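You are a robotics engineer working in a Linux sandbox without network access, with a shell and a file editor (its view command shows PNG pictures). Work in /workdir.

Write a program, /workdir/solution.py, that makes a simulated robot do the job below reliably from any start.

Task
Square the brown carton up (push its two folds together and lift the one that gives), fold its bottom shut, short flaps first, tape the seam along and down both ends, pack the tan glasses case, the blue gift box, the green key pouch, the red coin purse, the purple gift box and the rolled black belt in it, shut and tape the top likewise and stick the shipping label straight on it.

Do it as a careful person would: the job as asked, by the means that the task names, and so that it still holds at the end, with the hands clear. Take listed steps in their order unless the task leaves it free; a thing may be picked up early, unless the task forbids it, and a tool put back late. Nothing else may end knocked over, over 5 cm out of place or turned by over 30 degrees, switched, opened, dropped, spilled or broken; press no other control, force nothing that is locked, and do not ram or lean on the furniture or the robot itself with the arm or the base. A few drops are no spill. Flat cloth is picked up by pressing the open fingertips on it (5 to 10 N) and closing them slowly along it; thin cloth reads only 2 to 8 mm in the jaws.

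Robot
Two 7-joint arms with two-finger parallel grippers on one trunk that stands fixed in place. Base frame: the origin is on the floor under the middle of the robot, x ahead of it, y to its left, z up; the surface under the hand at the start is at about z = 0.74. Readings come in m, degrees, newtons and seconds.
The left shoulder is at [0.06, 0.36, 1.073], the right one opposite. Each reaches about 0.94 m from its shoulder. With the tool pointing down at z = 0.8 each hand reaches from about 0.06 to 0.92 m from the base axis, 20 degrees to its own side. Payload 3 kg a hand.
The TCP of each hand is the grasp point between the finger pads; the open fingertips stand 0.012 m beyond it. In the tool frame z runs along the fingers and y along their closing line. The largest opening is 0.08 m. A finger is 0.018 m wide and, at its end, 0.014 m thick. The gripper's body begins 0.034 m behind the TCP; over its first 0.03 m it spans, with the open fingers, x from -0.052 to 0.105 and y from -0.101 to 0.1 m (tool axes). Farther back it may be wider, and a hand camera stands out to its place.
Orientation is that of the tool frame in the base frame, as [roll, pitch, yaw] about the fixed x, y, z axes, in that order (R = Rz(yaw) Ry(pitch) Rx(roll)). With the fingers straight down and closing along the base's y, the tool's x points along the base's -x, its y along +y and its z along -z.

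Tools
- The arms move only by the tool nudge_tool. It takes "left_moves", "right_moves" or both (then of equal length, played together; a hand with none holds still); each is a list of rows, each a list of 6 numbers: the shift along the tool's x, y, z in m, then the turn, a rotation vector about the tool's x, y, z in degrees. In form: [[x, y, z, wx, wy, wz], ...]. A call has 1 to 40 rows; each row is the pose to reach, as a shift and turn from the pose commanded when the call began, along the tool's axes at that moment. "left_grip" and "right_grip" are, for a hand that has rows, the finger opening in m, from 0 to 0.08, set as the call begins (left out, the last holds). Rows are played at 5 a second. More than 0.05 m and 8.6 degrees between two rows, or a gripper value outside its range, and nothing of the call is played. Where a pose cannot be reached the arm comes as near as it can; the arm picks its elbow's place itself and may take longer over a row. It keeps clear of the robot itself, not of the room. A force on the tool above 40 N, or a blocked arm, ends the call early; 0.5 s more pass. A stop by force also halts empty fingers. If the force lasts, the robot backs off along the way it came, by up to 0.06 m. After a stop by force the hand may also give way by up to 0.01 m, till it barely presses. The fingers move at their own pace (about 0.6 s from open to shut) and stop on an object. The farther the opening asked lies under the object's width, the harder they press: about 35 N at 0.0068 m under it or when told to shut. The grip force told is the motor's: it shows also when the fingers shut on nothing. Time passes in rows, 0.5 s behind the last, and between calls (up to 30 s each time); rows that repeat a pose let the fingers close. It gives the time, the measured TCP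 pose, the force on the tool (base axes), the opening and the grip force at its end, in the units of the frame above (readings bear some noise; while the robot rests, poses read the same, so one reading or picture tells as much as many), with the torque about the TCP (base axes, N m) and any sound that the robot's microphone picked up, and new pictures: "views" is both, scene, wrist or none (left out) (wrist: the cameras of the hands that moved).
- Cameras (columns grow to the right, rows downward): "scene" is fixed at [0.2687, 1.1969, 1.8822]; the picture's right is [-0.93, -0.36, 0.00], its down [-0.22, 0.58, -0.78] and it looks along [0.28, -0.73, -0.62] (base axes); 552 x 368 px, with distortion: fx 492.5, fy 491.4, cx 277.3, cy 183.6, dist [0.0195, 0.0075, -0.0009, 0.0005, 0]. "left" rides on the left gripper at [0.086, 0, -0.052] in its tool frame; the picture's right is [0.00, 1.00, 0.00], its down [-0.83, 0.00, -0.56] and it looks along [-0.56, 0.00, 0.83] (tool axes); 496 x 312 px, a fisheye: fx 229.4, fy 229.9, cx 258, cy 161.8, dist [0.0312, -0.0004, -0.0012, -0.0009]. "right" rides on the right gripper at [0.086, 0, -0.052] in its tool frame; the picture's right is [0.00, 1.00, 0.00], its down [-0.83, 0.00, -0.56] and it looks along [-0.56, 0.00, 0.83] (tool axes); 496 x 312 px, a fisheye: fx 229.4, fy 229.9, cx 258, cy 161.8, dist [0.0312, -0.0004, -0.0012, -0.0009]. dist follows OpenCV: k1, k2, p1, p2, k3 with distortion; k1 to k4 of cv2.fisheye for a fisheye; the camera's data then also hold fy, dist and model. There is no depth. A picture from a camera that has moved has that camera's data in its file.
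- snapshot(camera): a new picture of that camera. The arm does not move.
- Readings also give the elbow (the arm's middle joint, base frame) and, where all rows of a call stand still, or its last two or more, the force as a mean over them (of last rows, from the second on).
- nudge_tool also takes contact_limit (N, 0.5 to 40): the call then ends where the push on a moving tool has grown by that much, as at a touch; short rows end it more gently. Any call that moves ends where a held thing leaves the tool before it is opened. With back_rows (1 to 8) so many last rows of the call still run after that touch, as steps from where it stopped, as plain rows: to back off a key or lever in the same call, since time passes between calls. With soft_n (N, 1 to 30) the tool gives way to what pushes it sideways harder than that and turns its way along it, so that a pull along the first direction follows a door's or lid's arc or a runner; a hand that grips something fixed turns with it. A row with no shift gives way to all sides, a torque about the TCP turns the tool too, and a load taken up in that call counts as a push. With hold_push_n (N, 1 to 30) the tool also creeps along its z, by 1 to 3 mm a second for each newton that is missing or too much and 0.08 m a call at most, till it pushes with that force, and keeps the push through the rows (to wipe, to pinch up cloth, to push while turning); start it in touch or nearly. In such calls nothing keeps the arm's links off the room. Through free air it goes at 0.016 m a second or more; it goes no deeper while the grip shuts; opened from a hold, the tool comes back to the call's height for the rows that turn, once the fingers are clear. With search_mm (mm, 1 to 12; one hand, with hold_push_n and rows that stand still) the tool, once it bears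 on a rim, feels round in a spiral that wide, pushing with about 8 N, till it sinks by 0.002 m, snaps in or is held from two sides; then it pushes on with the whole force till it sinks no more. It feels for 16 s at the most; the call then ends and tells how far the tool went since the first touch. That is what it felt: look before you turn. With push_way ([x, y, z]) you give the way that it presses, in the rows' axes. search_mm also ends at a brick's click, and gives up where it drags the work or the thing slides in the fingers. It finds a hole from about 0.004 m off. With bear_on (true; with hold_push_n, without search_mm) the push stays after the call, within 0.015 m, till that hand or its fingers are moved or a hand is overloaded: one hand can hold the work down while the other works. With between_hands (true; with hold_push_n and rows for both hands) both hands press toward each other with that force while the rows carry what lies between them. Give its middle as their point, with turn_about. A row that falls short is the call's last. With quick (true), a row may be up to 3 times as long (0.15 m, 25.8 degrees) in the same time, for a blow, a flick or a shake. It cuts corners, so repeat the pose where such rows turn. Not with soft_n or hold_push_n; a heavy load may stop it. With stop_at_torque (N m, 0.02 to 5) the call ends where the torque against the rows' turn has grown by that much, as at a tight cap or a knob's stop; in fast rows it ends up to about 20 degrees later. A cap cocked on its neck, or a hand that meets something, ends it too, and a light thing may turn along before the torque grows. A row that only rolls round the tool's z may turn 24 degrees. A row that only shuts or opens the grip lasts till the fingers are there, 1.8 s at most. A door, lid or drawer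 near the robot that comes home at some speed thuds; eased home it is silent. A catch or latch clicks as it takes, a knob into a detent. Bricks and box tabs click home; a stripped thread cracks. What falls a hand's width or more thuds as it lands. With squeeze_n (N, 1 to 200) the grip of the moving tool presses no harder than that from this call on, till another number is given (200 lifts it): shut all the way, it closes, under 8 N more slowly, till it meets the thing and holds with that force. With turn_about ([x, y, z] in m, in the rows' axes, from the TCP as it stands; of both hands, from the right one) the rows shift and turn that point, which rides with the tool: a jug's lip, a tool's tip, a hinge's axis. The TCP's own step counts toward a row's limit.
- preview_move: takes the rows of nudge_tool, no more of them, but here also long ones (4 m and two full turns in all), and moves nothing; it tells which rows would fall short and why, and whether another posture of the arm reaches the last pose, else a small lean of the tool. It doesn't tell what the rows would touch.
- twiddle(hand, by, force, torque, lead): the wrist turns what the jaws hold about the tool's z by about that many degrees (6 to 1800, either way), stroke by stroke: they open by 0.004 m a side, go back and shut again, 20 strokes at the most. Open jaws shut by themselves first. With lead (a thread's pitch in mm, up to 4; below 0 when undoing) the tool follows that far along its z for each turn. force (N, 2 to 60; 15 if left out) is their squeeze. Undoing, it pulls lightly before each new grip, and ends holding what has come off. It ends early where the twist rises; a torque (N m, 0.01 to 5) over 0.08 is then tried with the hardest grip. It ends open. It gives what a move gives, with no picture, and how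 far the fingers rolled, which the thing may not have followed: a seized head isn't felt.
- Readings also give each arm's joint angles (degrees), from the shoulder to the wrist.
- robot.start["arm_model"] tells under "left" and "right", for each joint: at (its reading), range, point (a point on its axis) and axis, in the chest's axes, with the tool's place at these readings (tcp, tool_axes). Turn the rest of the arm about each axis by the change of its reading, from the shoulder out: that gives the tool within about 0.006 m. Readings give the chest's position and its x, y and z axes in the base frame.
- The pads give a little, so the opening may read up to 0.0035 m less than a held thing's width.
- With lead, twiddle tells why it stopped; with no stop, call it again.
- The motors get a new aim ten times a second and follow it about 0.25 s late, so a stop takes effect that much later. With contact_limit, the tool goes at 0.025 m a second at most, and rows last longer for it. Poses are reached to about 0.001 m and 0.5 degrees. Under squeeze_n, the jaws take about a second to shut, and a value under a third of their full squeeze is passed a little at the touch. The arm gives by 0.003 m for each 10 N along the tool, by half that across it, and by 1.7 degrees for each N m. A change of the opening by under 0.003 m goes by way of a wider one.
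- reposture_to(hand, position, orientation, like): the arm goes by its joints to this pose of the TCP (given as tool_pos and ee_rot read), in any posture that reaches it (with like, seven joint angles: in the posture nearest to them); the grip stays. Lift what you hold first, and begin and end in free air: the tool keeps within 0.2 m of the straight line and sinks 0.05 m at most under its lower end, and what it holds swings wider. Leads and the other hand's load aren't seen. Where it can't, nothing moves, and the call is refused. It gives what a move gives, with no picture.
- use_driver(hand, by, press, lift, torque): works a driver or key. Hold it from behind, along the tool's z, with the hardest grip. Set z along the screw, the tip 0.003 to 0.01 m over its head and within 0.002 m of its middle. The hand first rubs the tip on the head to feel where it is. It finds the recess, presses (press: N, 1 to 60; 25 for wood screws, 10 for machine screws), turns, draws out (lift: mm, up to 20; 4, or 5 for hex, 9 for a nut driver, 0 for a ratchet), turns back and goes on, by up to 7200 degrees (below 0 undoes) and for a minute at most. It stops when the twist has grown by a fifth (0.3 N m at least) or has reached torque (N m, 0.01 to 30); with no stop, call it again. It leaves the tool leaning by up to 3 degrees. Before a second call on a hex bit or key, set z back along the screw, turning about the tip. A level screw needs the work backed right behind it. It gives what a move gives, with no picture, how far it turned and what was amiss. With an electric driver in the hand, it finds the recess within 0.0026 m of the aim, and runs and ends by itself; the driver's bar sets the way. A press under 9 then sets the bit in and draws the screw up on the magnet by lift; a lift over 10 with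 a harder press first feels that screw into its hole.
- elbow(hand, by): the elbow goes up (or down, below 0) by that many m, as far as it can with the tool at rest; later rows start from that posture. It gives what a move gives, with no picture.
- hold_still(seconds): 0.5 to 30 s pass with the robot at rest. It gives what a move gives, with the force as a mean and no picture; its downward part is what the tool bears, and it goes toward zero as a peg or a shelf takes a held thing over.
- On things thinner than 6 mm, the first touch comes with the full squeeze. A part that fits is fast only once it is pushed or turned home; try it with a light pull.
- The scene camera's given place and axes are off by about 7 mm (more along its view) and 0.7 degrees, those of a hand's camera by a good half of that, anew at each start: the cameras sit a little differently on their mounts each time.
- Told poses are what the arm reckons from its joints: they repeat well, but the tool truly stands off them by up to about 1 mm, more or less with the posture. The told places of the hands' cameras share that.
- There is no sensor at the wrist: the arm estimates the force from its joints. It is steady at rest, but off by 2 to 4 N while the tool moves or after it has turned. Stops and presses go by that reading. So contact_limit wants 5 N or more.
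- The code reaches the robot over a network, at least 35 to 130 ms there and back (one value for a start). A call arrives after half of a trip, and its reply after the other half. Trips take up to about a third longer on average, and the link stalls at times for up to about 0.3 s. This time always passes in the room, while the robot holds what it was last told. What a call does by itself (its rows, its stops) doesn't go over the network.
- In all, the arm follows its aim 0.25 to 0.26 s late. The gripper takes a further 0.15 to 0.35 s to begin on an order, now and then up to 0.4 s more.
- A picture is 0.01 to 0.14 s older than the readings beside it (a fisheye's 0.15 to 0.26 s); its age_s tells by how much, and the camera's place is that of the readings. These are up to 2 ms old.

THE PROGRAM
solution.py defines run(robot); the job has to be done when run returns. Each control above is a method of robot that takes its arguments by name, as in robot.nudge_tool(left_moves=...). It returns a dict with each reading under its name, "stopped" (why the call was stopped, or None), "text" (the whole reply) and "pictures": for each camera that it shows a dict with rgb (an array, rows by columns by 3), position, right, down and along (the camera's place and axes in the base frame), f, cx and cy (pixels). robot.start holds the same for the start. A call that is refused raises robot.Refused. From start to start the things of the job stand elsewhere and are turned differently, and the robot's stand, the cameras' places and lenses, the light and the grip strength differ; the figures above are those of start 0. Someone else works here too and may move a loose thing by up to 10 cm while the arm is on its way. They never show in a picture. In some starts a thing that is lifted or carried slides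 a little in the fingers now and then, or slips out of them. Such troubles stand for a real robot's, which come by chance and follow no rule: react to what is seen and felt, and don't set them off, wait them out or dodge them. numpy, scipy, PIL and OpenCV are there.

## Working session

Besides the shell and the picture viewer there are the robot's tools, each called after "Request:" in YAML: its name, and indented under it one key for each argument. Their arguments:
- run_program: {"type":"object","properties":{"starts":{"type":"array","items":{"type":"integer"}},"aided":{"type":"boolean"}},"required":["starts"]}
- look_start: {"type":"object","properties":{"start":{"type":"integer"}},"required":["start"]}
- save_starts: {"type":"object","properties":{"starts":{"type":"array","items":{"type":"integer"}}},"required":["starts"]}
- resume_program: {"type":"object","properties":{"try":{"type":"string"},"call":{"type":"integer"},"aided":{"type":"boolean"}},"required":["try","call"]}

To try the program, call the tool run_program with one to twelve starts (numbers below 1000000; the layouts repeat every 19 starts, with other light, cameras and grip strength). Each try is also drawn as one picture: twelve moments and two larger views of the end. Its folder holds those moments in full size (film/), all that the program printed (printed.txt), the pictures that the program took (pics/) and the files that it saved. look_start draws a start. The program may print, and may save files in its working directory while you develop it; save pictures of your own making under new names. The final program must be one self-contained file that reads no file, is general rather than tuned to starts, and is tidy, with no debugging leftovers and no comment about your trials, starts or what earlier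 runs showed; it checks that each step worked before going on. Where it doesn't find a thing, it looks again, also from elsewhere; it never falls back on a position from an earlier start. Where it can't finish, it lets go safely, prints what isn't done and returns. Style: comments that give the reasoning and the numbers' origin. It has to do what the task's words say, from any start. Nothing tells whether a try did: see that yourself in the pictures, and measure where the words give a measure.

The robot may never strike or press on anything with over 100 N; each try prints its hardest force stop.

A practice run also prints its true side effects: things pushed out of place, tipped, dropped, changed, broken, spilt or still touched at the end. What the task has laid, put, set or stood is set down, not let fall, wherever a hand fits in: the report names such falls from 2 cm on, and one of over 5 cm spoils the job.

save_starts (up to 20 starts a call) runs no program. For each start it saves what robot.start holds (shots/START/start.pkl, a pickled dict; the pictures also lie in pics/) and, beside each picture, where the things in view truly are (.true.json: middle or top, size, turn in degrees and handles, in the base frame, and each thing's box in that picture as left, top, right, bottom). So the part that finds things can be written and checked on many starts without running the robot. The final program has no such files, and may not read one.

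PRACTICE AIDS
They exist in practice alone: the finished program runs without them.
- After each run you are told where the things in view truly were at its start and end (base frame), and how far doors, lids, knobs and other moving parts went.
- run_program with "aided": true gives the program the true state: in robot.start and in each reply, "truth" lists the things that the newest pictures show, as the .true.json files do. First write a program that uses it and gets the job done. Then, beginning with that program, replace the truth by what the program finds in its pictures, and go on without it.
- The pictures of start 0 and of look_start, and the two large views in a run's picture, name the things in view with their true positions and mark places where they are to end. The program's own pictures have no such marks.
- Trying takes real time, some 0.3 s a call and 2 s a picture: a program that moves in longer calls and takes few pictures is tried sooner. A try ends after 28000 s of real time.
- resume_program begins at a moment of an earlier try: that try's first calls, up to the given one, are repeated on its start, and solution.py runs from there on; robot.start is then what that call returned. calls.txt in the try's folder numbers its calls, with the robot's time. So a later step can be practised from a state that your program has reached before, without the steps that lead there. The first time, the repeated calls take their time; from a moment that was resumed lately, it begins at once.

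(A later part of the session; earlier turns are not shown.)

```bash
cd /workdir && cat src/a_geometry.py src/b_things.py
```

```text
"""Erect a flat carton, tape its bottom, pack six things, tape its top and label it.

Lengths are in m, angles in degrees, forces in N; a pose is a 4 x 4 matrix in the base frame.
Every place comes from the hand cameras: models of known size are fitted to the outlines in
the pictures, and each thing is looked at again just before it is touched.
"""
from contextlib import suppress
from functools import partial
from itertools import islice, product
from typing import NamedTuple

import cv2
import numpy as np
from scipy.ndimage import binary_fill_holes
from scipy.optimize import least_squares
from scipy.spatial import ConvexHull
from scipy.spatial.transform import Rotation

# ---------------------------------------------------------------------------- geometry

X, Y, Z = np.eye(3)
DOWN = np.diag([-1.0, 1.0, -1.0])       # fingers down, closing along y, camera toward the robot
HANDS = ("left", "right")
SIDE = {"left": 1, "right": -1}
OTHER = {"left": "right", "right": "left"}
TABLE = 0.74
TIP = 0.012                             # the fingertips stand this far beyond the TCP
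FINGER_HALF_WIDTH = 0.009
FINGER_THICKNESS = 0.014


class Trouble(Exception):
    """A step did not work; the text says what was seen or felt."""


def rot(axis, degrees):
    return cv2.Rodrigues(axis * np.radians(degrees))[0]


def pose(position=(0, 0, 0), rotation=np.eye(3)):
    result = np.eye(4)
    result[:3, :3], result[:3, 3] = rotation, position
    return result


def shift(x=0.0, y=0.0, z=0.0):
    return pose((x, y, z))


def level(x, y, yaw, z=TABLE):
    """The pose of something that stands level."""
    c, s = np.cos(np.radians(yaw)), np.sin(np.radians(yaw))
    return np.array([[c, -s, 0, x], [s, c, 0, y], [0, 0, 1, z], [0, 0, 0, 1]])


def at(place, rotation, point=(0, 0, TIP)):
    """The tool pose that brings a point of the tool to a place."""
    return pose(np.asarray(place, float) - rotation @ np.asarray(point, float), rotation)


def apply(frame, points):
    return np.asarray(points, float) @ frame[:3, :3].T + frame[:3, 3]


def inverse(frame):
    return pose(-frame[:3, :3].T @ frame[:3, 3], frame[:3, :3].T)


def turn_vector(rotation):
    return cv2.Rodrigues(np.ascontiguousarray(rotation))[0].ravel()


def between(a, b, share):
    turn = cv2.Rodrigues(turn_vector(a[:3, :3].T @ b[:3, :3]) * share)[0]
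    return pose(a[:3, 3] * (1 - share) + b[:3, 3] * share, a[:3, :3] @ turn)


def apart(a, b):
    """Distance and angle between two poses."""
    return (np.linalg.norm(a[:3, 3] - b[:3, 3]),
            np.degrees(np.linalg.norm(turn_vector(a[:3, :3].T @ b[:3, :3]))))


def steps_needed(a, b, step, turn):
    distance, angle = apart(a, b)
    return max(1, int(np.ceil(max(distance / step, angle / turn) - 1e-6)))


def wrap(degrees, period=360):
    return (degrees + period / 2) % period - period / 2


def sweep(start, end, step):
    """Evenly spaced values from start to end, both included, at most step apart."""
    return np.linspace(start, end, int(np.ceil(abs(end - start) / step)) + 1)


def sin(degrees):
    return np.sin(np.radians(degrees))


def cos(degrees):
    return np.cos(np.radians(degrees))


# ---------------------------------------------------------------------------- the things
# All sizes in this section are measured on the things themselves.

def rectangle(x0, x1, y0, y1):
    return np.array([[x0, y0], [x1, y0], [x1, y1], [x0, y1]], float)


def rounded(length, width, radius, x=0.0, y=0.0):
    """A rectangle with round corners; a disc if both sides are twice the radius."""
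    angles = np.arange(9, 360, 18)
    ring = np.column_stack([cos(angles), sin(angles)])
    return radius * ring + np.sign(ring) * [length / 2 - radius, width / 2 - radius] + [x, y]


def disc(x, y, radius):
    return rounded(2 * radius, 2 * radius, radius, x, y)


def prism(outline, z0, z1):
    """A convex part, as its lower and upper ring of corners."""
    return np.array([np.column_stack([outline, np.full(len(outline), z)]) for z in (z0, z1)])


class Shape:
    """Convex parts that share their colours, with sample points along their edges.

    heights are those at which the whole ground plan lies within the thing.
    """

    def __init__(self, colours, heights, parts, spacing=0.005):
        self.colours, self.heights, self.parts = colours, heights, parts
        points, tangents = [], []
        for low, high in parts:
            for starts, ends in ((low, np.roll(low, 1, 0)), (high, np.roll(high, 1, 0)), (low, high)):
                for start, end in zip(starts, ends):
                    length = np.linalg.norm(end - start)
                    count = int(length / spacing + 0.7)
                    points += [start + (end - start) * (i + 0.5) / count for i in range(count)]
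                    tangents += [(end - start) / length] * count
        self.points, self.tangents = np.array(points), np.array(tangents)


class Item:
    """A thing to pack. Its frame lies on the table under its middle, x along its length."""

    def __init__(self, colours, length, width, height, padded=False):
        self.length, self.width, self.height = length, width, height
        self.round, self.padded = length == width, padded
        self.grip_height = 0.8 * height     # so high that the fingertips stay off the floor in a tilt
        if padded:                          # its rounded cover looks 2 mm larger all round than it grips
            part = prism(rounded(length + 0.004, width + 0.004, 0.013), 0.004, height - 0.004)
        elif self.round:
            part = prism(disc(0, 0, width / 2), 0, height)
        elif length == height:              # a round thing on its rim
            part = prism(disc(0, height / 2, height / 2), -width / 2, width / 2)[..., [0, 2, 1]]
        else:
            part = prism(rectangle(-length / 2, length / 2, -width / 2, width / 2), 0, height)
        self.shape = Shape(colours, (0.25 * height, 0.75 * height), [part], 0.004)


CASE, PURSE, BELT = "tan glasses case", "red coin purse", "rolled black belt"
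BLUE, GREEN, PURPLE = "blue gift box", "green key pouch", "purple gift box"
CARTON, GUN, LABEL = "carton", "tape gun", "shipping label"
ITEMS = {
    GREEN: Item(["green"], 0.084, 0.040, 0.022, padded=True),
    PURSE: Item(["red"], 0.074, 0.050, 0.024, padded=True),
    CASE: Item(["tan", "tape", "card"], 0.134, 0.049, 0.032, padded=True),
    PURPLE: Item(["purple"], 0.070, 0.045, 0.028),
    BLUE: Item(["blue"], 0.095, 0.058, 0.022),
    BELT: Item(["dark", "beige"], 0.056, 0.056, 0.030),
}
# What has slipped from the fingers may land on a narrow face; until it is laid flat it counts as another item.
ATTITUDES = {name: [name, f"{name} on its side", f"{name} on end"] for name in ITEMS}
ITEMS.update({attitude: Item(item.shape.colours, along, item.height, up, item.padded)
              for name, item in ITEMS.items()
              for attitude, along, up in zip(ATTITUDES[name][1:], (item.length, item.width), (item.width, item.length))})

# The gun lies on its side. It is gripped as near its heavy roll as the fingers fit; its frame is on
# the table under that place, x toward the roller. It is known by its red handle and hub.
GUN_GRIP = pose((0, 0, 0.029), DOWN)
GUN_HANDLE_WIDTH = 0.022
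GUN_SHAPE = Shape(["red"], [0.042], [prism(rectangle(-0.120, 0.008, -0.011, 0.011), 0.015, 0.043),
                                     prism(disc(0.071, 0.026, 0.038), 0.053, 0.055)])

# The label's frame is on the table under its middle, x from its free end into the feeder.
LABEL_LENGTH, LABEL_WIDTH, FEEDER_HEIGHT = 0.114, 0.076, 0.075
LABEL_OUTLINE = rectangle(-LABEL_LENGTH / 2, LABEL_LENGTH / 2, -LABEL_WIDTH / 2, LABEL_WIDTH / 2)
LABEL_SHAPE = Shape(["white"], [FEEDER_HEIGHT], [prism(LABEL_OUTLINE, FEEDER_HEIGHT - 0.0002, FEEDER_HEIGHT)])

# The carton: inner length and width, board, flaps, and the flaps' creases from the walls' middle.
LENGTH, WIDTH, BOARD, FLAP = 0.240, 0.170, 0.004, 0.085
SHORT_CREASE, LONG_CREASE = 0.047, 0.051
END, FLANK = LENGTH / 2 + BOARD, WIDTH / 2 + BOARD      # outer faces of the short and long walls
FLAP_END = LONG_CREASE + FLAP
FOLD = (LENGTH + WIDTH) / 2                             # the flat carton's folds from its middle
CARD = ["card", "tan", "tape", "beige"]                 # card looks richer in shadow, paler at a slant

# The flat carton's frame: x along its folds, away from the robot. The right fold is the higher.
FLAT_SHAPE = Shape(["card"], [0.007], [prism(rectangle(-FLAP_END, FLAP_END, -FOLD, 0.032), 0.010, 0.014),
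                                       prism(rectangle(-0.132, 0.132, -FOLD, FOLD), 0.005, 0.008),
                                       prism(rectangle(-FLAP_END, FLAP_END, -0.032, FOLD), 0.0, 0.004)], 0.008)


def tube_shape(angle):
    """The opened carton lying on a long wall, its short walls at this angle to the table."""
    rise = WIDTH * np.array([-cos(angle), sin(angle)]) + [0, BOARD]
    left, right = np.array([END, BOARD / 2]), np.array([-END, BOARD / 2])
    section = np.array([right, left, left + rise, right + rise])
    return Shape(CARD, (0.01, WIDTH), [np.roll(prism(section, -0.134, 0.134), 1, axis=2)], 0.008)


def box_shape(middle, short=None, long=None):
    """The standing carton, x along its seam, with the middle of its walls at this height.

    short and long are the angles of the upper flaps (0 upright, 90 shut), one for both or one for each,
    the one toward +x or +y first; None leaves them out.
    """
    parts = [prism(rectangle(-x, x, -y, y), 0.002, middle + LONG_CREASE)       # the walls leave the corners open
             for x, y in ((END, WIDTH / 2 - 0.001), (LENGTH / 2 - 0.001, FLANK))]
    for yaw, reach, half, crease, angle in ((0, END, WIDTH / 2, SHORT_CREASE, short),
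                                            (90, FLANK, LENGTH / 2, LONG_CREASE, long)):
        if angle is not None:
            flap = prism(rectangle(-BOARD / 2, BOARD / 2, 0.002 - half, half - 0.002), 0, FLAP)
            parts += [apply(level(0, 0, yaw + turn, middle + crease) @ pose((reach - BOARD / 2, 0, 0), rot(Y, -bend)), flap)
                      for turn, bend in zip((0, 180), np.broadcast_to(angle, 2))]
    return Shape(CARD, (0.01, middle + SHORT_CREASE), parts, 0.008)
```

```bash
cd /workdir && cat src/c_vision.py
```

```text
# ---------------------------------------------------------------------------- vision

# Colours as (log red/green, log blue/green, log brightness), each less the table's own value,
# which takes out a camera's cast and exposure. They are medians over pictures of the things.
PALETTE = [
    ("table", 0.00, 0.00, 0.0), ("table", 0.03, 0.00, -0.6), ("wall", -0.35, -0.17, -0.1),
    ("card", 0.54, -0.31, 0.1), ("card", 0.57, -0.33, -0.7), ("beige", 0.44, -0.17, -0.3),
    ("tan", 0.70, -0.48, 0.0), ("tape", 0.71, -0.65, -0.2),
    ("red", 1.15, -0.09, -0.3), ("red", 0.90, -0.07, -0.5),
    ("blue", 0.03, 0.42, -0.5), ("blue", 0.15, 0.27, -0.2),
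    ("green", -0.02, -0.24, -0.4), ("green", 0.00, -0.18, -0.9),
    ("purple", 0.60, 0.45, -0.4), ("purple", 0.55, 0.25, 0.0),
    ("dark", 0.38, -0.03, -0.6), ("dark", 0.30, 0.06, -1.1),
    ("grey", 0.33, 0.01, 0.1), ("white", 0.33, 0.02, 0.6),
]
COLOUR_NAMES = np.array([entry[0] for entry in PALETTE])
COLOUR_VALUES = np.array([entry[1:] for entry in PALETTE], np.float32)
COLOUR_WEIGHTS = np.float32([1, 1, 0.25])   # shadows change brightness four times as much as hue
MAP_STEP = 0.004
MAP_X = np.arange(0.36, 1.10, MAP_STEP)     # the part of the room that the arms can reach
MAP_Y = np.arange(-0.90, 0.90, MAP_STEP)
MOUNT_SPREAD = np.array([0.004] * 3 + [np.radians(0.4)] * 3)    # as stated for a hand camera


def sample(image, pixels):
    pixels = pixels.astype(np.float32)
    return cv2.remap(image, pixels[..., 0], pixels[..., 1], cv2.INTER_LINEAR)


def cast(points, eye, z):
    """Where the rays from the eye through these points meet the level z."""
    return eye[:2] + (points[:, :2] - eye[:2]) * ((eye[2] - z) / (eye[2] - points[:, 2:]))


class View:
    """A picture of a hand camera, its pixels sorted by colour."""

    def __init__(self, picture, hand, tool, opening, mounts):
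        self.picture, self.hand, self.mounts = picture, hand, mounts
        self.told = pose(picture["position"],
                         np.column_stack([picture[axis] for axis in ("right", "down", "along")]))
        self.rgb = cv2.GaussianBlur(np.float32(picture["rgb"]), (0, 0), 0.8)
        self.open = self.beside_fingers(tool, opening)
        log = np.log(self.rgb + 8)
        tones = np.dstack([log[..., 0] - log[..., 1], log[..., 2] - log[..., 1], log.mean(2)])
        self.tones = tones - self.table_tone(tones)
        misfit = [(((self.tones - value) * COLOUR_WEIGHTS) ** 2).sum(2) for value in COLOUR_VALUES]
        self.colour = np.argmin(misfit, 0)

    def beside_fingers(self, tool, opening):
        """1 where the picture shows the room: inside the lens's circle and off the fingers."""
        clear = np.uint8(self.rgb.max(2) > 7)
        for side, (z0, z1, inner, outer) in product((1, -1), ((-0.012, 0.014, -0.003, 0.017),
                                                              (-0.045, -0.012, 0.002, 0.029))):
            finger = prism(rectangle(-0.011, 0.011, side * (opening / 2 + inner),
                                     side * (opening / 2 + outer)), z0, z1)
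            corners = self.project(apply(tool, finger.reshape(-1, 3)))
            cv2.fillConvexPoly(clear, cv2.convexHull(np.int32(corners)), 0)
        return np.float32(clear)

    def table_tone(self, tones):
        """The table is the blue-green surface in front of the robot; the walls are a purer green."""
        grid = np.stack(np.meshgrid(np.arange(0.55, 1.0, 0.01), np.arange(-0.7, 0.7, 0.01), [TABLE]), -1)
        pixels = self.project(grid[:, :, 0])
        seen = sample(tones, pixels)[sample(self.open, pixels) > 0.99]
        teal = seen[(seen[:, 0] < -0.17) & (seen[:, 0] > -0.5) & (abs(seen[:, 1] + 0.04) < 0.13)]
        return np.median(teal, 0) if len(teal) > 20 else np.float32([-0.33, -0.05, 4.77])

    def camera(self):
        error = self.mounts[self.hand]
        return self.told @ pose(error[:3], cv2.Rodrigues(error[3:])[0])

    def project(self, points):
        """Pixels of base-frame points, by OpenCV's fisheye model."""
        local = apply(inverse(self.camera()), points)
        radius = np.hypot(local[..., 0], local[..., 1]) + 1e-12
        angle = np.minimum(np.arctan2(radius, local[..., 2]), 1.5)
        bent = angle * np.polyval(list(self.picture["dist"])[::-1] + [1], angle ** 2) / radius
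        p = self.picture
        return local[..., :2] * bent[..., None] * [p["f"], p["fy"]] + [p["cx"], p["cy"]]

    def trust(self, points):
        """How much this view counts for these points: the steeper it looks at them, the less is hidden."""
        ray = points - self.camera()[:3, 3]
        return (ray[..., 2] / np.linalg.norm(ray, axis=-1)) ** 6

    def mask(self, colours):
        return np.float32(np.isin(COLOUR_NAMES, colours)[self.colour])

    def share(self, colours, points):
        """The share of the visible ones among these points that show one of the colours."""
        pixels = self.project(points)[None]
        visible = sample(self.open, pixels)
        return float((sample(self.mask(colours), pixels) * visible).sum() / max(visible.sum(), 1))

    def tones_along(self, frame, start, end):
        """The tones at 400 points on a line that is given in a frame."""
        return sample(self.tones, self.project(apply(frame, np.linspace(start, end, 400)))[None])[0]

    def outline(self, shape, place):
        """The shape's sample points that lie on its outline, their pixels and outward normals."""
        eye = self.camera()[:3, 3]
        world = apply(place, shape.points)
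        flat = cast(world, eye, TABLE)
        along = cast(apply(place, shape.points + 0.001 * shape.tangents), eye, TABLE) - flat
        across = along[:, ::-1] * [1, -1] / (np.linalg.norm(along, axis=1, keepdims=True) + 1e-12)
        hulls = [ConvexHull(cast(apply(place, part.reshape(-1, 3)), eye, TABLE), qhull_options="QJ").equations
                 for part in shape.parts]

        def outside(offset):
            probe = flat + offset * across
            return np.all([(probe @ h[:, :2].T + h[:, 2]).max(1) > 0 for h in hulls], 0)

        way = 1.0 * (outside(0.0004) & outside(0.01)) - (outside(-0.0004) & outside(-0.01))
        keep = way != 0
        pixels, ahead, beyond = (
            self.project(np.column_stack([spot, np.full(len(spot), TABLE)])[keep])
            for spot in (flat, flat + along, flat + 0.001 * way[:, None] * across))
        normals = (ahead - pixels)[:, ::-1] * [1, -1]
        normals *= (np.sign((normals * (beyond - pixels)).sum(1))
                    / (np.linalg.norm(normals, axis=1) + 1e-12))[:, None]
        return shape.points[keep], pixels, normals

    def edges(self, shape, place, reach):
        """Look up to reach pixels across the outline for the step out of the shape's colours.

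        Gives the points that found one, its pixels, the normals, and how many points were in view.
        """
        points, pixels, normals = self.outline(shape, place)
        reach = round(reach * max(1, 0.25 / apart(self.told, place)[0]))       # at least 1 mm for each pixel asked
        offsets = np.arange(-reach - 3, reach + 3.1, 0.5)
        lines = pixels[:, None] + offsets[:, None] * normals[:, None]
        rgb, own, clear = (sample(image, lines) for image in (self.rgb, self.mask(shape.colours), self.open))

        def moved(values, by):
            return values[:, 6 + by:len(offsets) - 6 + by]

        # The colours 2 to 3 pixels to either side say which step is meant; its steepest place
        # says where it is, whatever the blur.
        gate = (np.maximum(moved(own, -4), moved(own, -6)) * (1 - np.maximum(moved(own, 4), moved(own, 6)))
                * moved(clear, -6) * moved(clear, 6))
        before, slope, after = (np.linalg.norm(moved(rgb, k + 1) - moved(rgb, k - 1), axis=2) for k in (-1, 0, 1))
        centre = offsets[6:-6]
        score = (gate > 0.5) * (slope >= before) * (slope >= after) * slope / (1 + (centre / reach) ** 2)
        rows, best = np.arange(len(points)), score.argmax(1)
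        a, b, c = before[rows, best], slope[rows, best], after[rows, best]
        offset = centre[best] + 0.25 * (a - c) / np.minimum(a - 2 * b + c, -1e-6)
        found = score[rows, best] > 2
        in_view = int((clear[:, len(offsets) // 2] > 0.99).sum())
        return points[found], (pixels + offset[:, None] * normals)[found], normals[found], in_view


def colour_map(views, colours, heights=(0,)):
    """A map of the table: how much each cell shows these colours at all these heights, and whether it is seen.

    With the heights of a thing's foot and top, just its ground plan is left of its outline.
    """
    grid = np.stack(np.meshgrid(np.add(heights, TABLE), MAP_X, MAP_Y, indexing="ij"), -1)[..., [1, 2, 0]]
    total, weights = 0, 0
    for view in views:
        mask = view.mask(colours)
        if "table" not in colours:      # print, studs and what is seen through the open carton belong to the thing
            mask = np.float32(binary_fill_holes(mask))
        layers = [view.project(layer) for layer in grid]
        own, seen = (np.min([sample(image, pixels) for pixels in layers], 0) for image in (mask, view.open))
        weight = seen * view.trust(grid[0])
        total, weights = total + weight * own, weights + weight
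    return np.float32(total / (weights + 1e-9)), np.float32(weights > 1e-4)


def search(views, shape, yaws, allowed, on_table=False):
    """Slide the shape's ground plan over the colour map. Gives (score, pose) for each yaw, the best first.

    The inside should have the shape's colours, and a 12 mm band around it should not; with
    on_table the band should show the table. The score is 1 at most.
    """
    own, seen = colour_map(views, shape.colours, shape.heights)
    foreign = own + 0.4 * (seen - colour_map(views, ["table"], shape.heights[-1:])[0]) if on_table else own

    def mean(image, kernel):
        total, count = (cv2.filter2D(i, -1, kernel, borderType=cv2.BORDER_CONSTANT) for i in (image, seen))
        return total / np.maximum(count, 0.7 * kernel.sum())

    found = []
    for yaw in yaws:
        corners = [apply(level(0, 0, yaw), part.reshape(-1, 3))[:, 1::-1] / MAP_STEP
                   for part in shape.parts if part[..., 2].min() < 0.08]       # flaps are no part of the ground plan
        half = int(max(abs(c).max() for c in corners)) + 6
        inside = np.zeros((2 * half + 1,) * 2, np.float32)
        for c in corners:
            cv2.fillConvexPoly(inside, cv2.convexHull(np.int32(np.round(c + half))), 1)
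        band = cv2.dilate(inside, np.ones((9, 9))) - cv2.dilate(inside, np.ones((3, 3)))
        score = np.where(allowed, mean(own, inside) - mean(foreign, band), -9)
        i, j = np.unravel_index(score.argmax(), score.shape)
        found.append((float(score[i, j]), level(MAP_X[i], MAP_Y[j], yaw)))
    return sorted(found, key=lambda option: -option[0])


def fit(views, things, reaches=(8, 4, 2), calibrate=False):
    """Move each (shape, pose) on its level until its outline lies on the edges in the views.

    With calibrate, the errors of the cameras' mounts are fitted too; views with differently turned
    hands tell them apart from the things' places. Gives the poses, and for each the share of its
    visible outline that found an edge.
    """
    shapes, places = zip(*things)
    mounts = views[0].mounts
    for reach in reaches:
        matches = [(view, k, *view.edges(shape, places[k], reach))
                   for view in views for k, shape in enumerate(shapes)]

        def moved(values):
            if calibrate:
                mounts.update(zip(HANDS, values[-12:].reshape(2, 6) * MOUNT_SPREAD))
            return [place @ level(*values[3 * k:3 * k + 3] * [0.001, 0.001, 1], 0)
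                    for k, place in enumerate(places)]

        def misses(values):
            now = moved(values)
            pixels = [((view.project(apply(now[k], points)) - found) * normals).sum(1)
                      for view, k, points, found, normals, _ in matches]
            return np.concatenate(pixels + [0.05 * values[:3 * len(places)], 2 * values[3 * len(places):]])

        start = np.zeros(3 * len(places))
        if calibrate:
            start = np.concatenate([start] + [mounts[hand] / MOUNT_SPREAD for hand in HANDS])
        places = moved(least_squares(misses, start, loss="soft_l1", f_scale=reach / 5, max_nfev=25).x)
    counts = np.zeros((len(places), 2))
    for view, k, points, _, _, in_view in matches:
        counts[k] += view.trust(places[k][:3, 3]) * np.array([len(points), in_view])
    return places, counts[:, 0] / np.maximum(counts[:, 1], 0.5)
```

```bash
cd /workdir && cat src/d_arms.py src/e_motions.py
```

```text
# ---------------------------------------------------------------------------- the arms

# The arm as robot.start["arm_model"] gives it, with all joints at zero. The elbow's lower limit
# is raised to 30 degrees, since the arm is fully stretched at 27.
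JOINT_LIMITS = np.array([[-164, 164], [-99, 99], [-164, 164], [30, 174],
                         [-164, 164], [-33, 179], [-209, 119]], float)
SPARE = np.array([3, 3, 3, 3, 5, 6, 8])     # plans keep this far from the limits
LINKS = np.array([[0, 0, 0], [0, 0, 0], [0, 0, 0], [0.0825, 0, 0.316],
                  [-0.0825, 0, 0.384], [0, 0, 0], [-0.088, 0, 0]])
WRIST_TO_TCP = 0.207
ARM_RADIUS = 0.058
SHOULDER = {hand: np.array([0.06, 0.36 * SIDE[hand], 1.073]) for hand in HANDS}
# Each hand rests ahead of its shoulder, above the tallest the carton ever stands (0.272 m).
PARK = {hand: pose((0.56, 0.38 * SIDE[hand], 1.08), DOWN) for hand in HANDS}
PARK_JOINTS = np.array([0, -8, 0, 127, 0, 62, 0], float)


def forward(hand, joints):
    """The tool's pose, and the place and axis of each joint."""
    place, rotation, places, axes = SHOULDER[hand], np.eye(3), [], []
    for index, angle in enumerate(np.radians(joints)):
        place = place + rotation @ LINKS[index]
        axis = Y if index % 2 else -SIDE[hand] * Z
        places.append(place)
        axes.append(rotation @ axis)
        rotation = rotation @ cv2.Rodrigues(axis * angle)[0]
    return pose(place + WRIST_TO_TCP * rotation[:, 2], rotation), np.array(places), np.array(axes)


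def follow(hand, joints, path):
    """The joints along a path, by least joint motion as the robot does it; None if out of reach."""
    postures = []
    for goal in subdivide([forward(hand, joints)[0]] + list(path), 0.04, 8):
        for _ in range(15):
            tool, places, axes = forward(hand, joints)
            miss = np.r_[goal[:3, 3] - tool[:3, 3], 0.3 * turn_vector(goal[:3, :3] @ tool[:3, :3].T)]
            if abs(miss).max() < 3e-4:
                break
            jacobian = np.vstack([np.cross(axes, tool[:3, 3] - places).T, 0.3 * axes.T])
            change = jacobian.T @ np.linalg.solve(jacobian @ jacobian.T + 1e-4 * np.eye(6), miss)
            joints = np.clip(joints + np.degrees(change), JOINT_LIMITS[:, 0] + SPARE, JOINT_LIMITS[:, 1] - SPARE)
        else:
            return None
        postures.append(joints)
    return postures


def subdivide(path, step, turn):
    """The poses after the first one, with more put in so that none is farther than step and turn."""
    poses = []
    for a, b in zip(path, path[1:]):
        count = steps_needed(a, b, step, turn)
        poses += [between(a, b, (i + 1) / count) for i in range(count)]
    return poses


def lean_and_twist(hand, tool, wrist_turn):
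    """A tool's rotation as a twist about the vertical from DOWN, followed by a lean.

    Of the twists that differ by full turns, it is the one that suits this turn of the wrist's joints.
    """
    axis = np.cross(-Z, tool[:3, 2])
    lean = axis / (np.linalg.norm(axis) + 1e-12) * np.arccos(np.clip(-tool[2, 2], -1, 1))
    upright = cv2.Rodrigues(-lean)[0] @ tool[:3, :3] @ DOWN
    ahead = tool[:3, 3] - SHOULDER[hand]
    expected = np.degrees(np.arctan2(ahead[1], ahead[0])) + SIDE[hand] * wrist_turn
    return lean, expected + wrap(np.degrees(np.arctan2(upright[1, 0], upright[0, 0])) - expected)


def swing(hand, joints, start, goal, count=8):
    """A straight way to the goal on which the wrist turns round the side that its range allows."""
    lean0, twist0 = lean_and_twist(hand, start, joints[6] + 0.8 * joints[4])
    lean1, twist1 = lean_and_twist(hand, goal, JOINT_LIMITS[6].mean())
    return [pose(start[:3, 3] * (1 - s) + goal[:3, 3] * s,
                 cv2.Rodrigues(lean0 * (1 - s) + lean1 * s)[0] @ rot(Z, twist0 * (1 - s) + twist1 * s) @ DOWN)
            for s in np.linspace(0, 1, count + 1)[1:]]


def from_park(hand, path):
    """The joints along a path that is begun from the resting pose; None if out of reach."""
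    arrival = follow(hand, PARK_JOINTS, swing(hand, PARK_JOINTS, PARK[hand], path[0]))
    return arrival and follow(hand, arrival[-1], path)


def hand_points(opening):
    """Points on the gripper's surface in the tool frame, measured in pictures of the other hand."""
    half = opening / 2
    fingers = [(x, side * y, z) for side in (1, -1) for x in (-FINGER_HALF_WIDTH, 0, FINGER_HALF_WIDTH)
               for y, z in ((half, TIP), (half + FINGER_THICKNESS, TIP), (half, -0.004),
                            (half + FINGER_THICKNESS, -0.004), (half + 0.025, -0.020))]
    body = product((-0.02, 0.02), np.linspace(-0.1, 0.1, 13), (-0.034, -0.1))
    housing = product((-0.053,), (-0.025, 0, 0.025), (-0.045, -0.08))
    camera = [(x, y, z) for y in (-0.016, 0.016) for x, z in ((0.06, -0.05), (0.105, -0.047), (0.115, -0.064))]
    wrist = [(x, y, -0.13) for x, y in disc(0, 0, 0.044)[::2]]
    return np.array([*fingers, *body, *housing, *camera, *wrist])


def arm_points(hand, joints):
    """Points on the axis of the wrist and the near half of the forearm."""
    _, places, _ = forward(hand, joints)
    return np.array([places[6]] + [places[5] + s * (places[3] - places[5]) for s in (0, 0.2, 0.4)])


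class Slipped(Trouble):
    """What a hand held has left its fingers."""


class OutOfReach(Trouble):
    """An arm did not get to a pose."""


class Arms:
    """Moves the hands to poses in the base frame, and keeps the newest readings."""

    def __init__(self, robot):
        self.robot, self.reply = robot, robot.start
        self.aim = {hand: self.tool(hand) for hand in HANDS}
        self.sounds = ""        # what was heard since this was last emptied
        self.trail = []         # the rows since the hands were last in free air, with the fingers' openings

    def tool(self, hand):
        turn = Rotation.from_euler("xyz", self.reply[f"{hand}_ee_rot"], degrees=True)
        return pose(self.reply[f"{hand}_tool_pos"], turn.as_matrix())

    def joints(self, hand):
        return np.array(self.reply[f"{hand}_joint angles"], float)

    def force(self, hand):
        return np.array(self.reply.get(f"{hand}_mean force", self.reply[f"{hand}_wrist_force"]), float)

    def opening(self, hand):
        return self.reply[f"{hand}_grip_width"]

    def move(self, paths, step=0.04, turn=7, grip=None, rest=0, **options):
        """Take each hand through its poses, the hands in step; rest is a count of still rows at the end.

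        Gives True if a contact_limit ended the move. Any other stop raises Trouble.
        """
        paths = {hand: [self.aim[hand]] + (path if isinstance(path, list) else [path])
                 for hand, path in paths.items()}
        rows = []
        for index in range(max(map(len, paths.values())) - 1):
            legs = {hand: (path + [path[-1]] * (index + 1))[index:index + 2] for hand, path in paths.items()}
            count = max(steps_needed(a, b, step, turn) for a, b in legs.values())
            rows += [{hand: between(a, b, (i + 1) / count) for hand, (a, b) in legs.items()} for i in range(count)]
        rows += rows[-1:] * rest
        if grip is not None:
            options.update({f"{hand}_grip": float(grip) for hand in paths})
        return any(self.play(rows[first:first + 40], options) for first in range(0, len(rows), 40))

    def land(self, goals):
        """Straight to poses that bear on something; the last 8 mm go slowly, as a quick touch peaks above 40 N."""
        paths = {}
        for hand, goal in goals.items():
            length = max(apart(self.aim[hand], goal)[0], 0.008)
            paths[hand] = [between(goal, self.aim[hand], left / length) for left in sweep(0.008, 0, 0.002)]
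        self.move(paths, step=0.015)

    def play(self, rows, options):
        """One call of nudge_tool, whose rows count from the pose that was last commanded."""
        moves = {}
        for hand in rows[0]:
            steps = [inverse(self.aim[hand]) @ row[hand] for row in rows]
            moves[f"{hand}_moves"] = [np.r_[s[:3, 3], np.degrees(turn_vector(s[:3, :3]))].tolist() for s in steps]
        before = {hand: self.aim[hand] for hand in rows[0]}
        openings = {f"{hand}_grip": min(self.opening(hand), 0.08) for hand in before if f"{hand}_grip" in options}
        self.reply = self.robot.nudge_tool(**moves, **options)
        self.sounds += str(self.reply.get("heard") or "")
        stopped, short = self.reply["stopped"], "out of reach" in self.reply["text"]
        for hand in rows[0]:
            self.aim[hand] = self.tool(hand) if stopped or short else rows[-1][hand]
        came_to = np.argmin([sum(np.dot(apart(row[hand], self.aim[hand]), (1, 0.002)) for hand in row) for row in rows])
        self.trail.append(([before] + rows[:came_to], openings))
        if stopped and "left the tool" in stopped:
            raise Slipped("the load slipped out of the fingers")
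        if short:
            raise OutOfReach("a hand could not reach its pose")
        if stopped and "changed by as much" not in stopped:
            raise Trouble(f"a move was stopped: {stopped}")
        return bool(stopped)

    def retrace(self):
        """Go back the way the hands came, which is known to be free."""
        for rows, openings in self.trail[::-1]:
            with suppress(Trouble):
                self.move({hand: [row[hand] for row in rows[::-1]] for hand in rows[0]}, **openings)
        self.trail = []

    def grip(self, hand, opening, squeeze=200):
        """Set the fingers and wait for them; gives the opening that they come to."""
        self.move({hand: self.aim[hand]}, grip=opening, squeeze_n=squeeze)
        return self.opening(hand)

    def wait(self, seconds):
        for part in np.diff(sweep(0, seconds, 30)):
            self.reply = self.robot.hold_still(seconds=float(part))

    def settle(self, hand):
        """In free air a hand is where it is aimed; this clears what a stop under load left unsure."""
        self.aim[hand], self.trail = self.tool(hand), []

    def straighten(self, hand):
        """Bring an arm by its joints to the resting posture, which all plans begin with."""
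        if abs(self.joints(hand) - PARK_JOINTS).max() > 12:
            self.reply = self.robot.reposture_to(hand=hand, position=PARK[hand][:3, 3].tolist(),
                                                 orientation=[180, 0, 180], like=PARK_JOINTS.tolist())
            self.settle(hand)


# ---------------------------------------------------------------------------- the hands' poses
# Each function gives tool poses in the frame of the thing that is worked on.

def pressing_flat(hand, depth):
    """Open fingertips on the flat carton's walls, whose top slopes from 14 to 8 mm toward the left."""
    height = 0.014 if hand == "right" else 0.011
    return at((0, SIDE[hand] * 0.11, height - depth), rot(Z, -90 * SIDE[hand]) @ DOWN)


def pushing_left_fold(angle, preload):
    """The fingers' sides against the low fold, while the short walls stand at this angle.

    They begin flush with the card's edges: a push on an outer corner would lock the carton shut.
    """
    rotation = rot(X, np.interp(angle, [10, 40], [-3.5, -10])) @ rot(Z, -90) @ DOWN
    fold = FOLD - WIDTH * (1 - cos(angle)) / 2
    heel, tip, *housing = np.array([[FINGER_HALF_WIDTH, 0, TIP], [-FINGER_HALF_WIDTH, 0, TIP],
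                                    [-0.052, 0, -0.05], [-0.052, 0, -0.1]]) @ rotation.T
    height = 0.001 - heel[2]
    # As the wall gets steep it meets the gripper's housing, which then does the pushing.
    y = max([fold - tip[1]] + [fold - (height + p[2] - BOARD) * cos(angle) / sin(angle) - p[1] for p in housing])
    return pose((0, y - preload, height), rotation)


def lifting_right_fold(angle, preload):
    """The outer fingertip on the short wall's edge, close to the high fold's crease.

    As the fold opens, its two edges form a notch that keeps the fingertip. The hand leans so that
    the inner finger clears the top wall, and rests on it in the end.
    """
    foot = pose((0, WIDTH * (1 + cos(angle)) / 2 - FOLD, BOARD), rot(X, -angle))
    return at(apply(foot, (0, preload - WIDTH, -0.0015)),
              rot(X, np.interp(angle, [60, 88], [8, 3])) @ DOWN, (0, -0.04, TIP))


def bending_walls(angle, depth):
    """Past square: the inner fingertip presses on the top wall and carries it along. The hand leans for reach."""
    rotation = rot(X, np.interp(angle, [90, 110], [2, -2])) @ rot(Y, np.interp(angle, [90, 131], [0, -18])) @ DOWN
    spot = (-FINGER_HALF_WIDTH, 0.08 - LENGTH / 2 - WIDTH * cos(angle), 2 * BOARD + WIDTH * sin(angle) - depth)
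    return at(spot, rotation, (FINGER_HALF_WIDTH, 0.04, TIP))


def clamping(hand, reach, up, roll, lean=0):
    """Fingertips against a wall that is reach from the carton's middle, the hand pointing inward.

    With roll 0 the fingers close along x; lean raises the wrist, about the fingertips' upper edge.
    """
    side, edge = SIDE[hand], FINGER_HALF_WIDTH * np.sign(lean)
    inward = np.column_stack([Z, -side * X, -side * Y])
    return pose((0, 0, up), rot(Y, roll)) @ at((0, side * reach, edge), inward @ rot(Y, -lean), (edge, 0, TIP))


def clamping_low(hand, room):
    """At a long wall, with the wrists raised so that the arms clear the table."""
    return clamping(hand, FLANK + room, 0.01, 0, 30)


def on_flap(hinge, angle, radius, proud):
    """(outward, up) of a place on a flap that is folded inward by angle, proud of its mid-plane."""
    return hinge - radius * sin(angle) + proud * cos(angle), radius * cos(angle) + proud * sin(angle)


def folding_short(hand, angle):
    """The inner finger folds a short flap. The frame is at the creases' height, the seam along y.

    The gripper with its camera is as deep as the carton is wide; 27 mm ahead of the middle it
    passes between the long flaps. Up to 90 degrees the fingertip's outer edge bears, then its inner.
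    """
    side = SIDE[hand]
    out, up = on_flap(END - BOARD / 2, angle, 0.055, 0.003)
    if angle < 0:
        out, up = END + 0.001 - FLAP * sin(angle), 0.055
    out += np.interp(angle, [90, 110], [FINGER_THICKNESS, 0])
    return at((0.027, side * out, up), DOWN, (0, -side * 0.04, TIP))


def folding_long(hand, angle):
    """Both fingertips fold a long flap. The frame is at the creases' height, the seam along x."""
    side = SIDE[hand]
    out, up = on_flap(FLANK - BOARD / 2, angle, 0.055, 0.003)
    if angle < 0:
        out, up = FLANK + 0.001 - FLAP * sin(angle), 0.055
    edge = FINGER_HALF_WIDTH * np.sign(angle - 62)
    return at((0, side * out, up), rot(X, -25 * side) @ rot(Z, -90 * side) @ DOWN, (edge, 0, TIP))


def spreading_long(hand, angle):
    """From inside, the fingers' sides draw a long flap outward by this angle."""
    side = SIDE[hand]
    out, up = on_flap(FLANK - BOARD / 2, -angle, 0.065, -BOARD / 2)
    return at((0, side * out, up), rot(X, -10 * side) @ rot(Z, -90 * side) @ DOWN, (FINGER_HALF_WIDTH, 0, TIP))


def spreading_short(hand, angle):
    """Astride a short flap, the inner finger draws it outward by this angle."""
    side = SIDE[hand]
    out, up = on_flap(END - BOARD / 2, -angle, 0.065, -BOARD / 2)
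    return at((0, side * out, up), DOWN, (0, -side * 0.03, TIP))


# The left hand holds the shut long flaps: first astride the seam, then from the side, off the tape.
HOLD_ASTRIDE = at((-0.06, 0, 0), rot(Y, -15) @ DOWN)
HOLD_ASIDE = at((0.03, 0.065, -0.003), rot(X, -35) @ rot(Z, -90) @ DOWN, (FINGER_HALF_WIDTH, 0, TIP))
ROLLER = np.array([-0.170, -0.034, 0])      # the roller's axle in the frame of the hand that holds the gun
ROLLER_RADIUS = 0.0125
ON_WALL = END + ROLLER_RADIUS               # the axle's distance from the middle as the roller meets an end wall


def taping(x, z, lean):
    """The gun's roller over the seam. With lean 0 the handle is upright; below 0 it leans to the robot."""
    return at((x, 0, z), rot(Z, 90) @ rot(X, lean) @ np.column_stack([Z, -Y, X]), ROLLER)


# Leaning by 15 degrees, and 8 mm ahead of the middle, the gripper just fits down into the carton.
PACK_LEAN, PACK_AHEAD = 15, 0.008


def grasping(item, turn, lean=PACK_LEAN, ahead=PACK_AHEAD):
    """The fingers shut across the item, ahead of its middle; with a lean above 0 the camera's side is raised."""
    return level(0, 0, turn, 0) @ pose((ahead, 0, item.grip_height), rot(Y, lean) @ DOWN)


def inside(y, height, tilt=0):
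    """The hand in the carton. The frame is on its floor, the seam along y."""
    return pose((PACK_AHEAD, y, height), rot(X, tilt) @ rot(Y, PACK_LEAN) @ DOWN)


# The label bends like three stiff thirds; the first stands out over the feeder's edge. Any flatter
# than this pitch, the wrist runs out of range and the gripper's body meets the carton's top.
TAB, TAB_PITCH, TAB_HELD = LABEL_LENGTH / 3, 55, 0.018


def pinching_tab(bend=TAB_PITCH):
    """(tool, opening) with the tab's end on the lower pad, while the tab is bent up by this angle.

    The frame is at the middle of the flat label. The tab is flush with the pads when they meet.
    """
    opening = 2 * TAB * sin(TAB_PITCH - bend)
    end = (-TAB / 2 - TAB * cos(bend), 0, TAB * sin(bend))
    return at(end, rot(Y, TAB_PITCH - 90) @ rot(Z, -90) @ DOWN, (0, -opening / 2, TIP - TAB_HELD)), opening


def laying_label(angle, room):
    """The held label's far end stays in place, room above the frame, while the rest sinks from this angle."""
    return shift(2 * TAB * (1 - cos(angle)), 0, 2 * TAB * sin(angle) + room) @ pinching_tab()[0]


def holding_label(height):
    """The right fingertips over the label's far third; the hand leans away from the left one."""
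    return at((TAB, 0, height), rot(Z, 135) @ rot(Y, -25) @ DOWN, (FINGER_HALF_WIDTH, 0, TIP))
```

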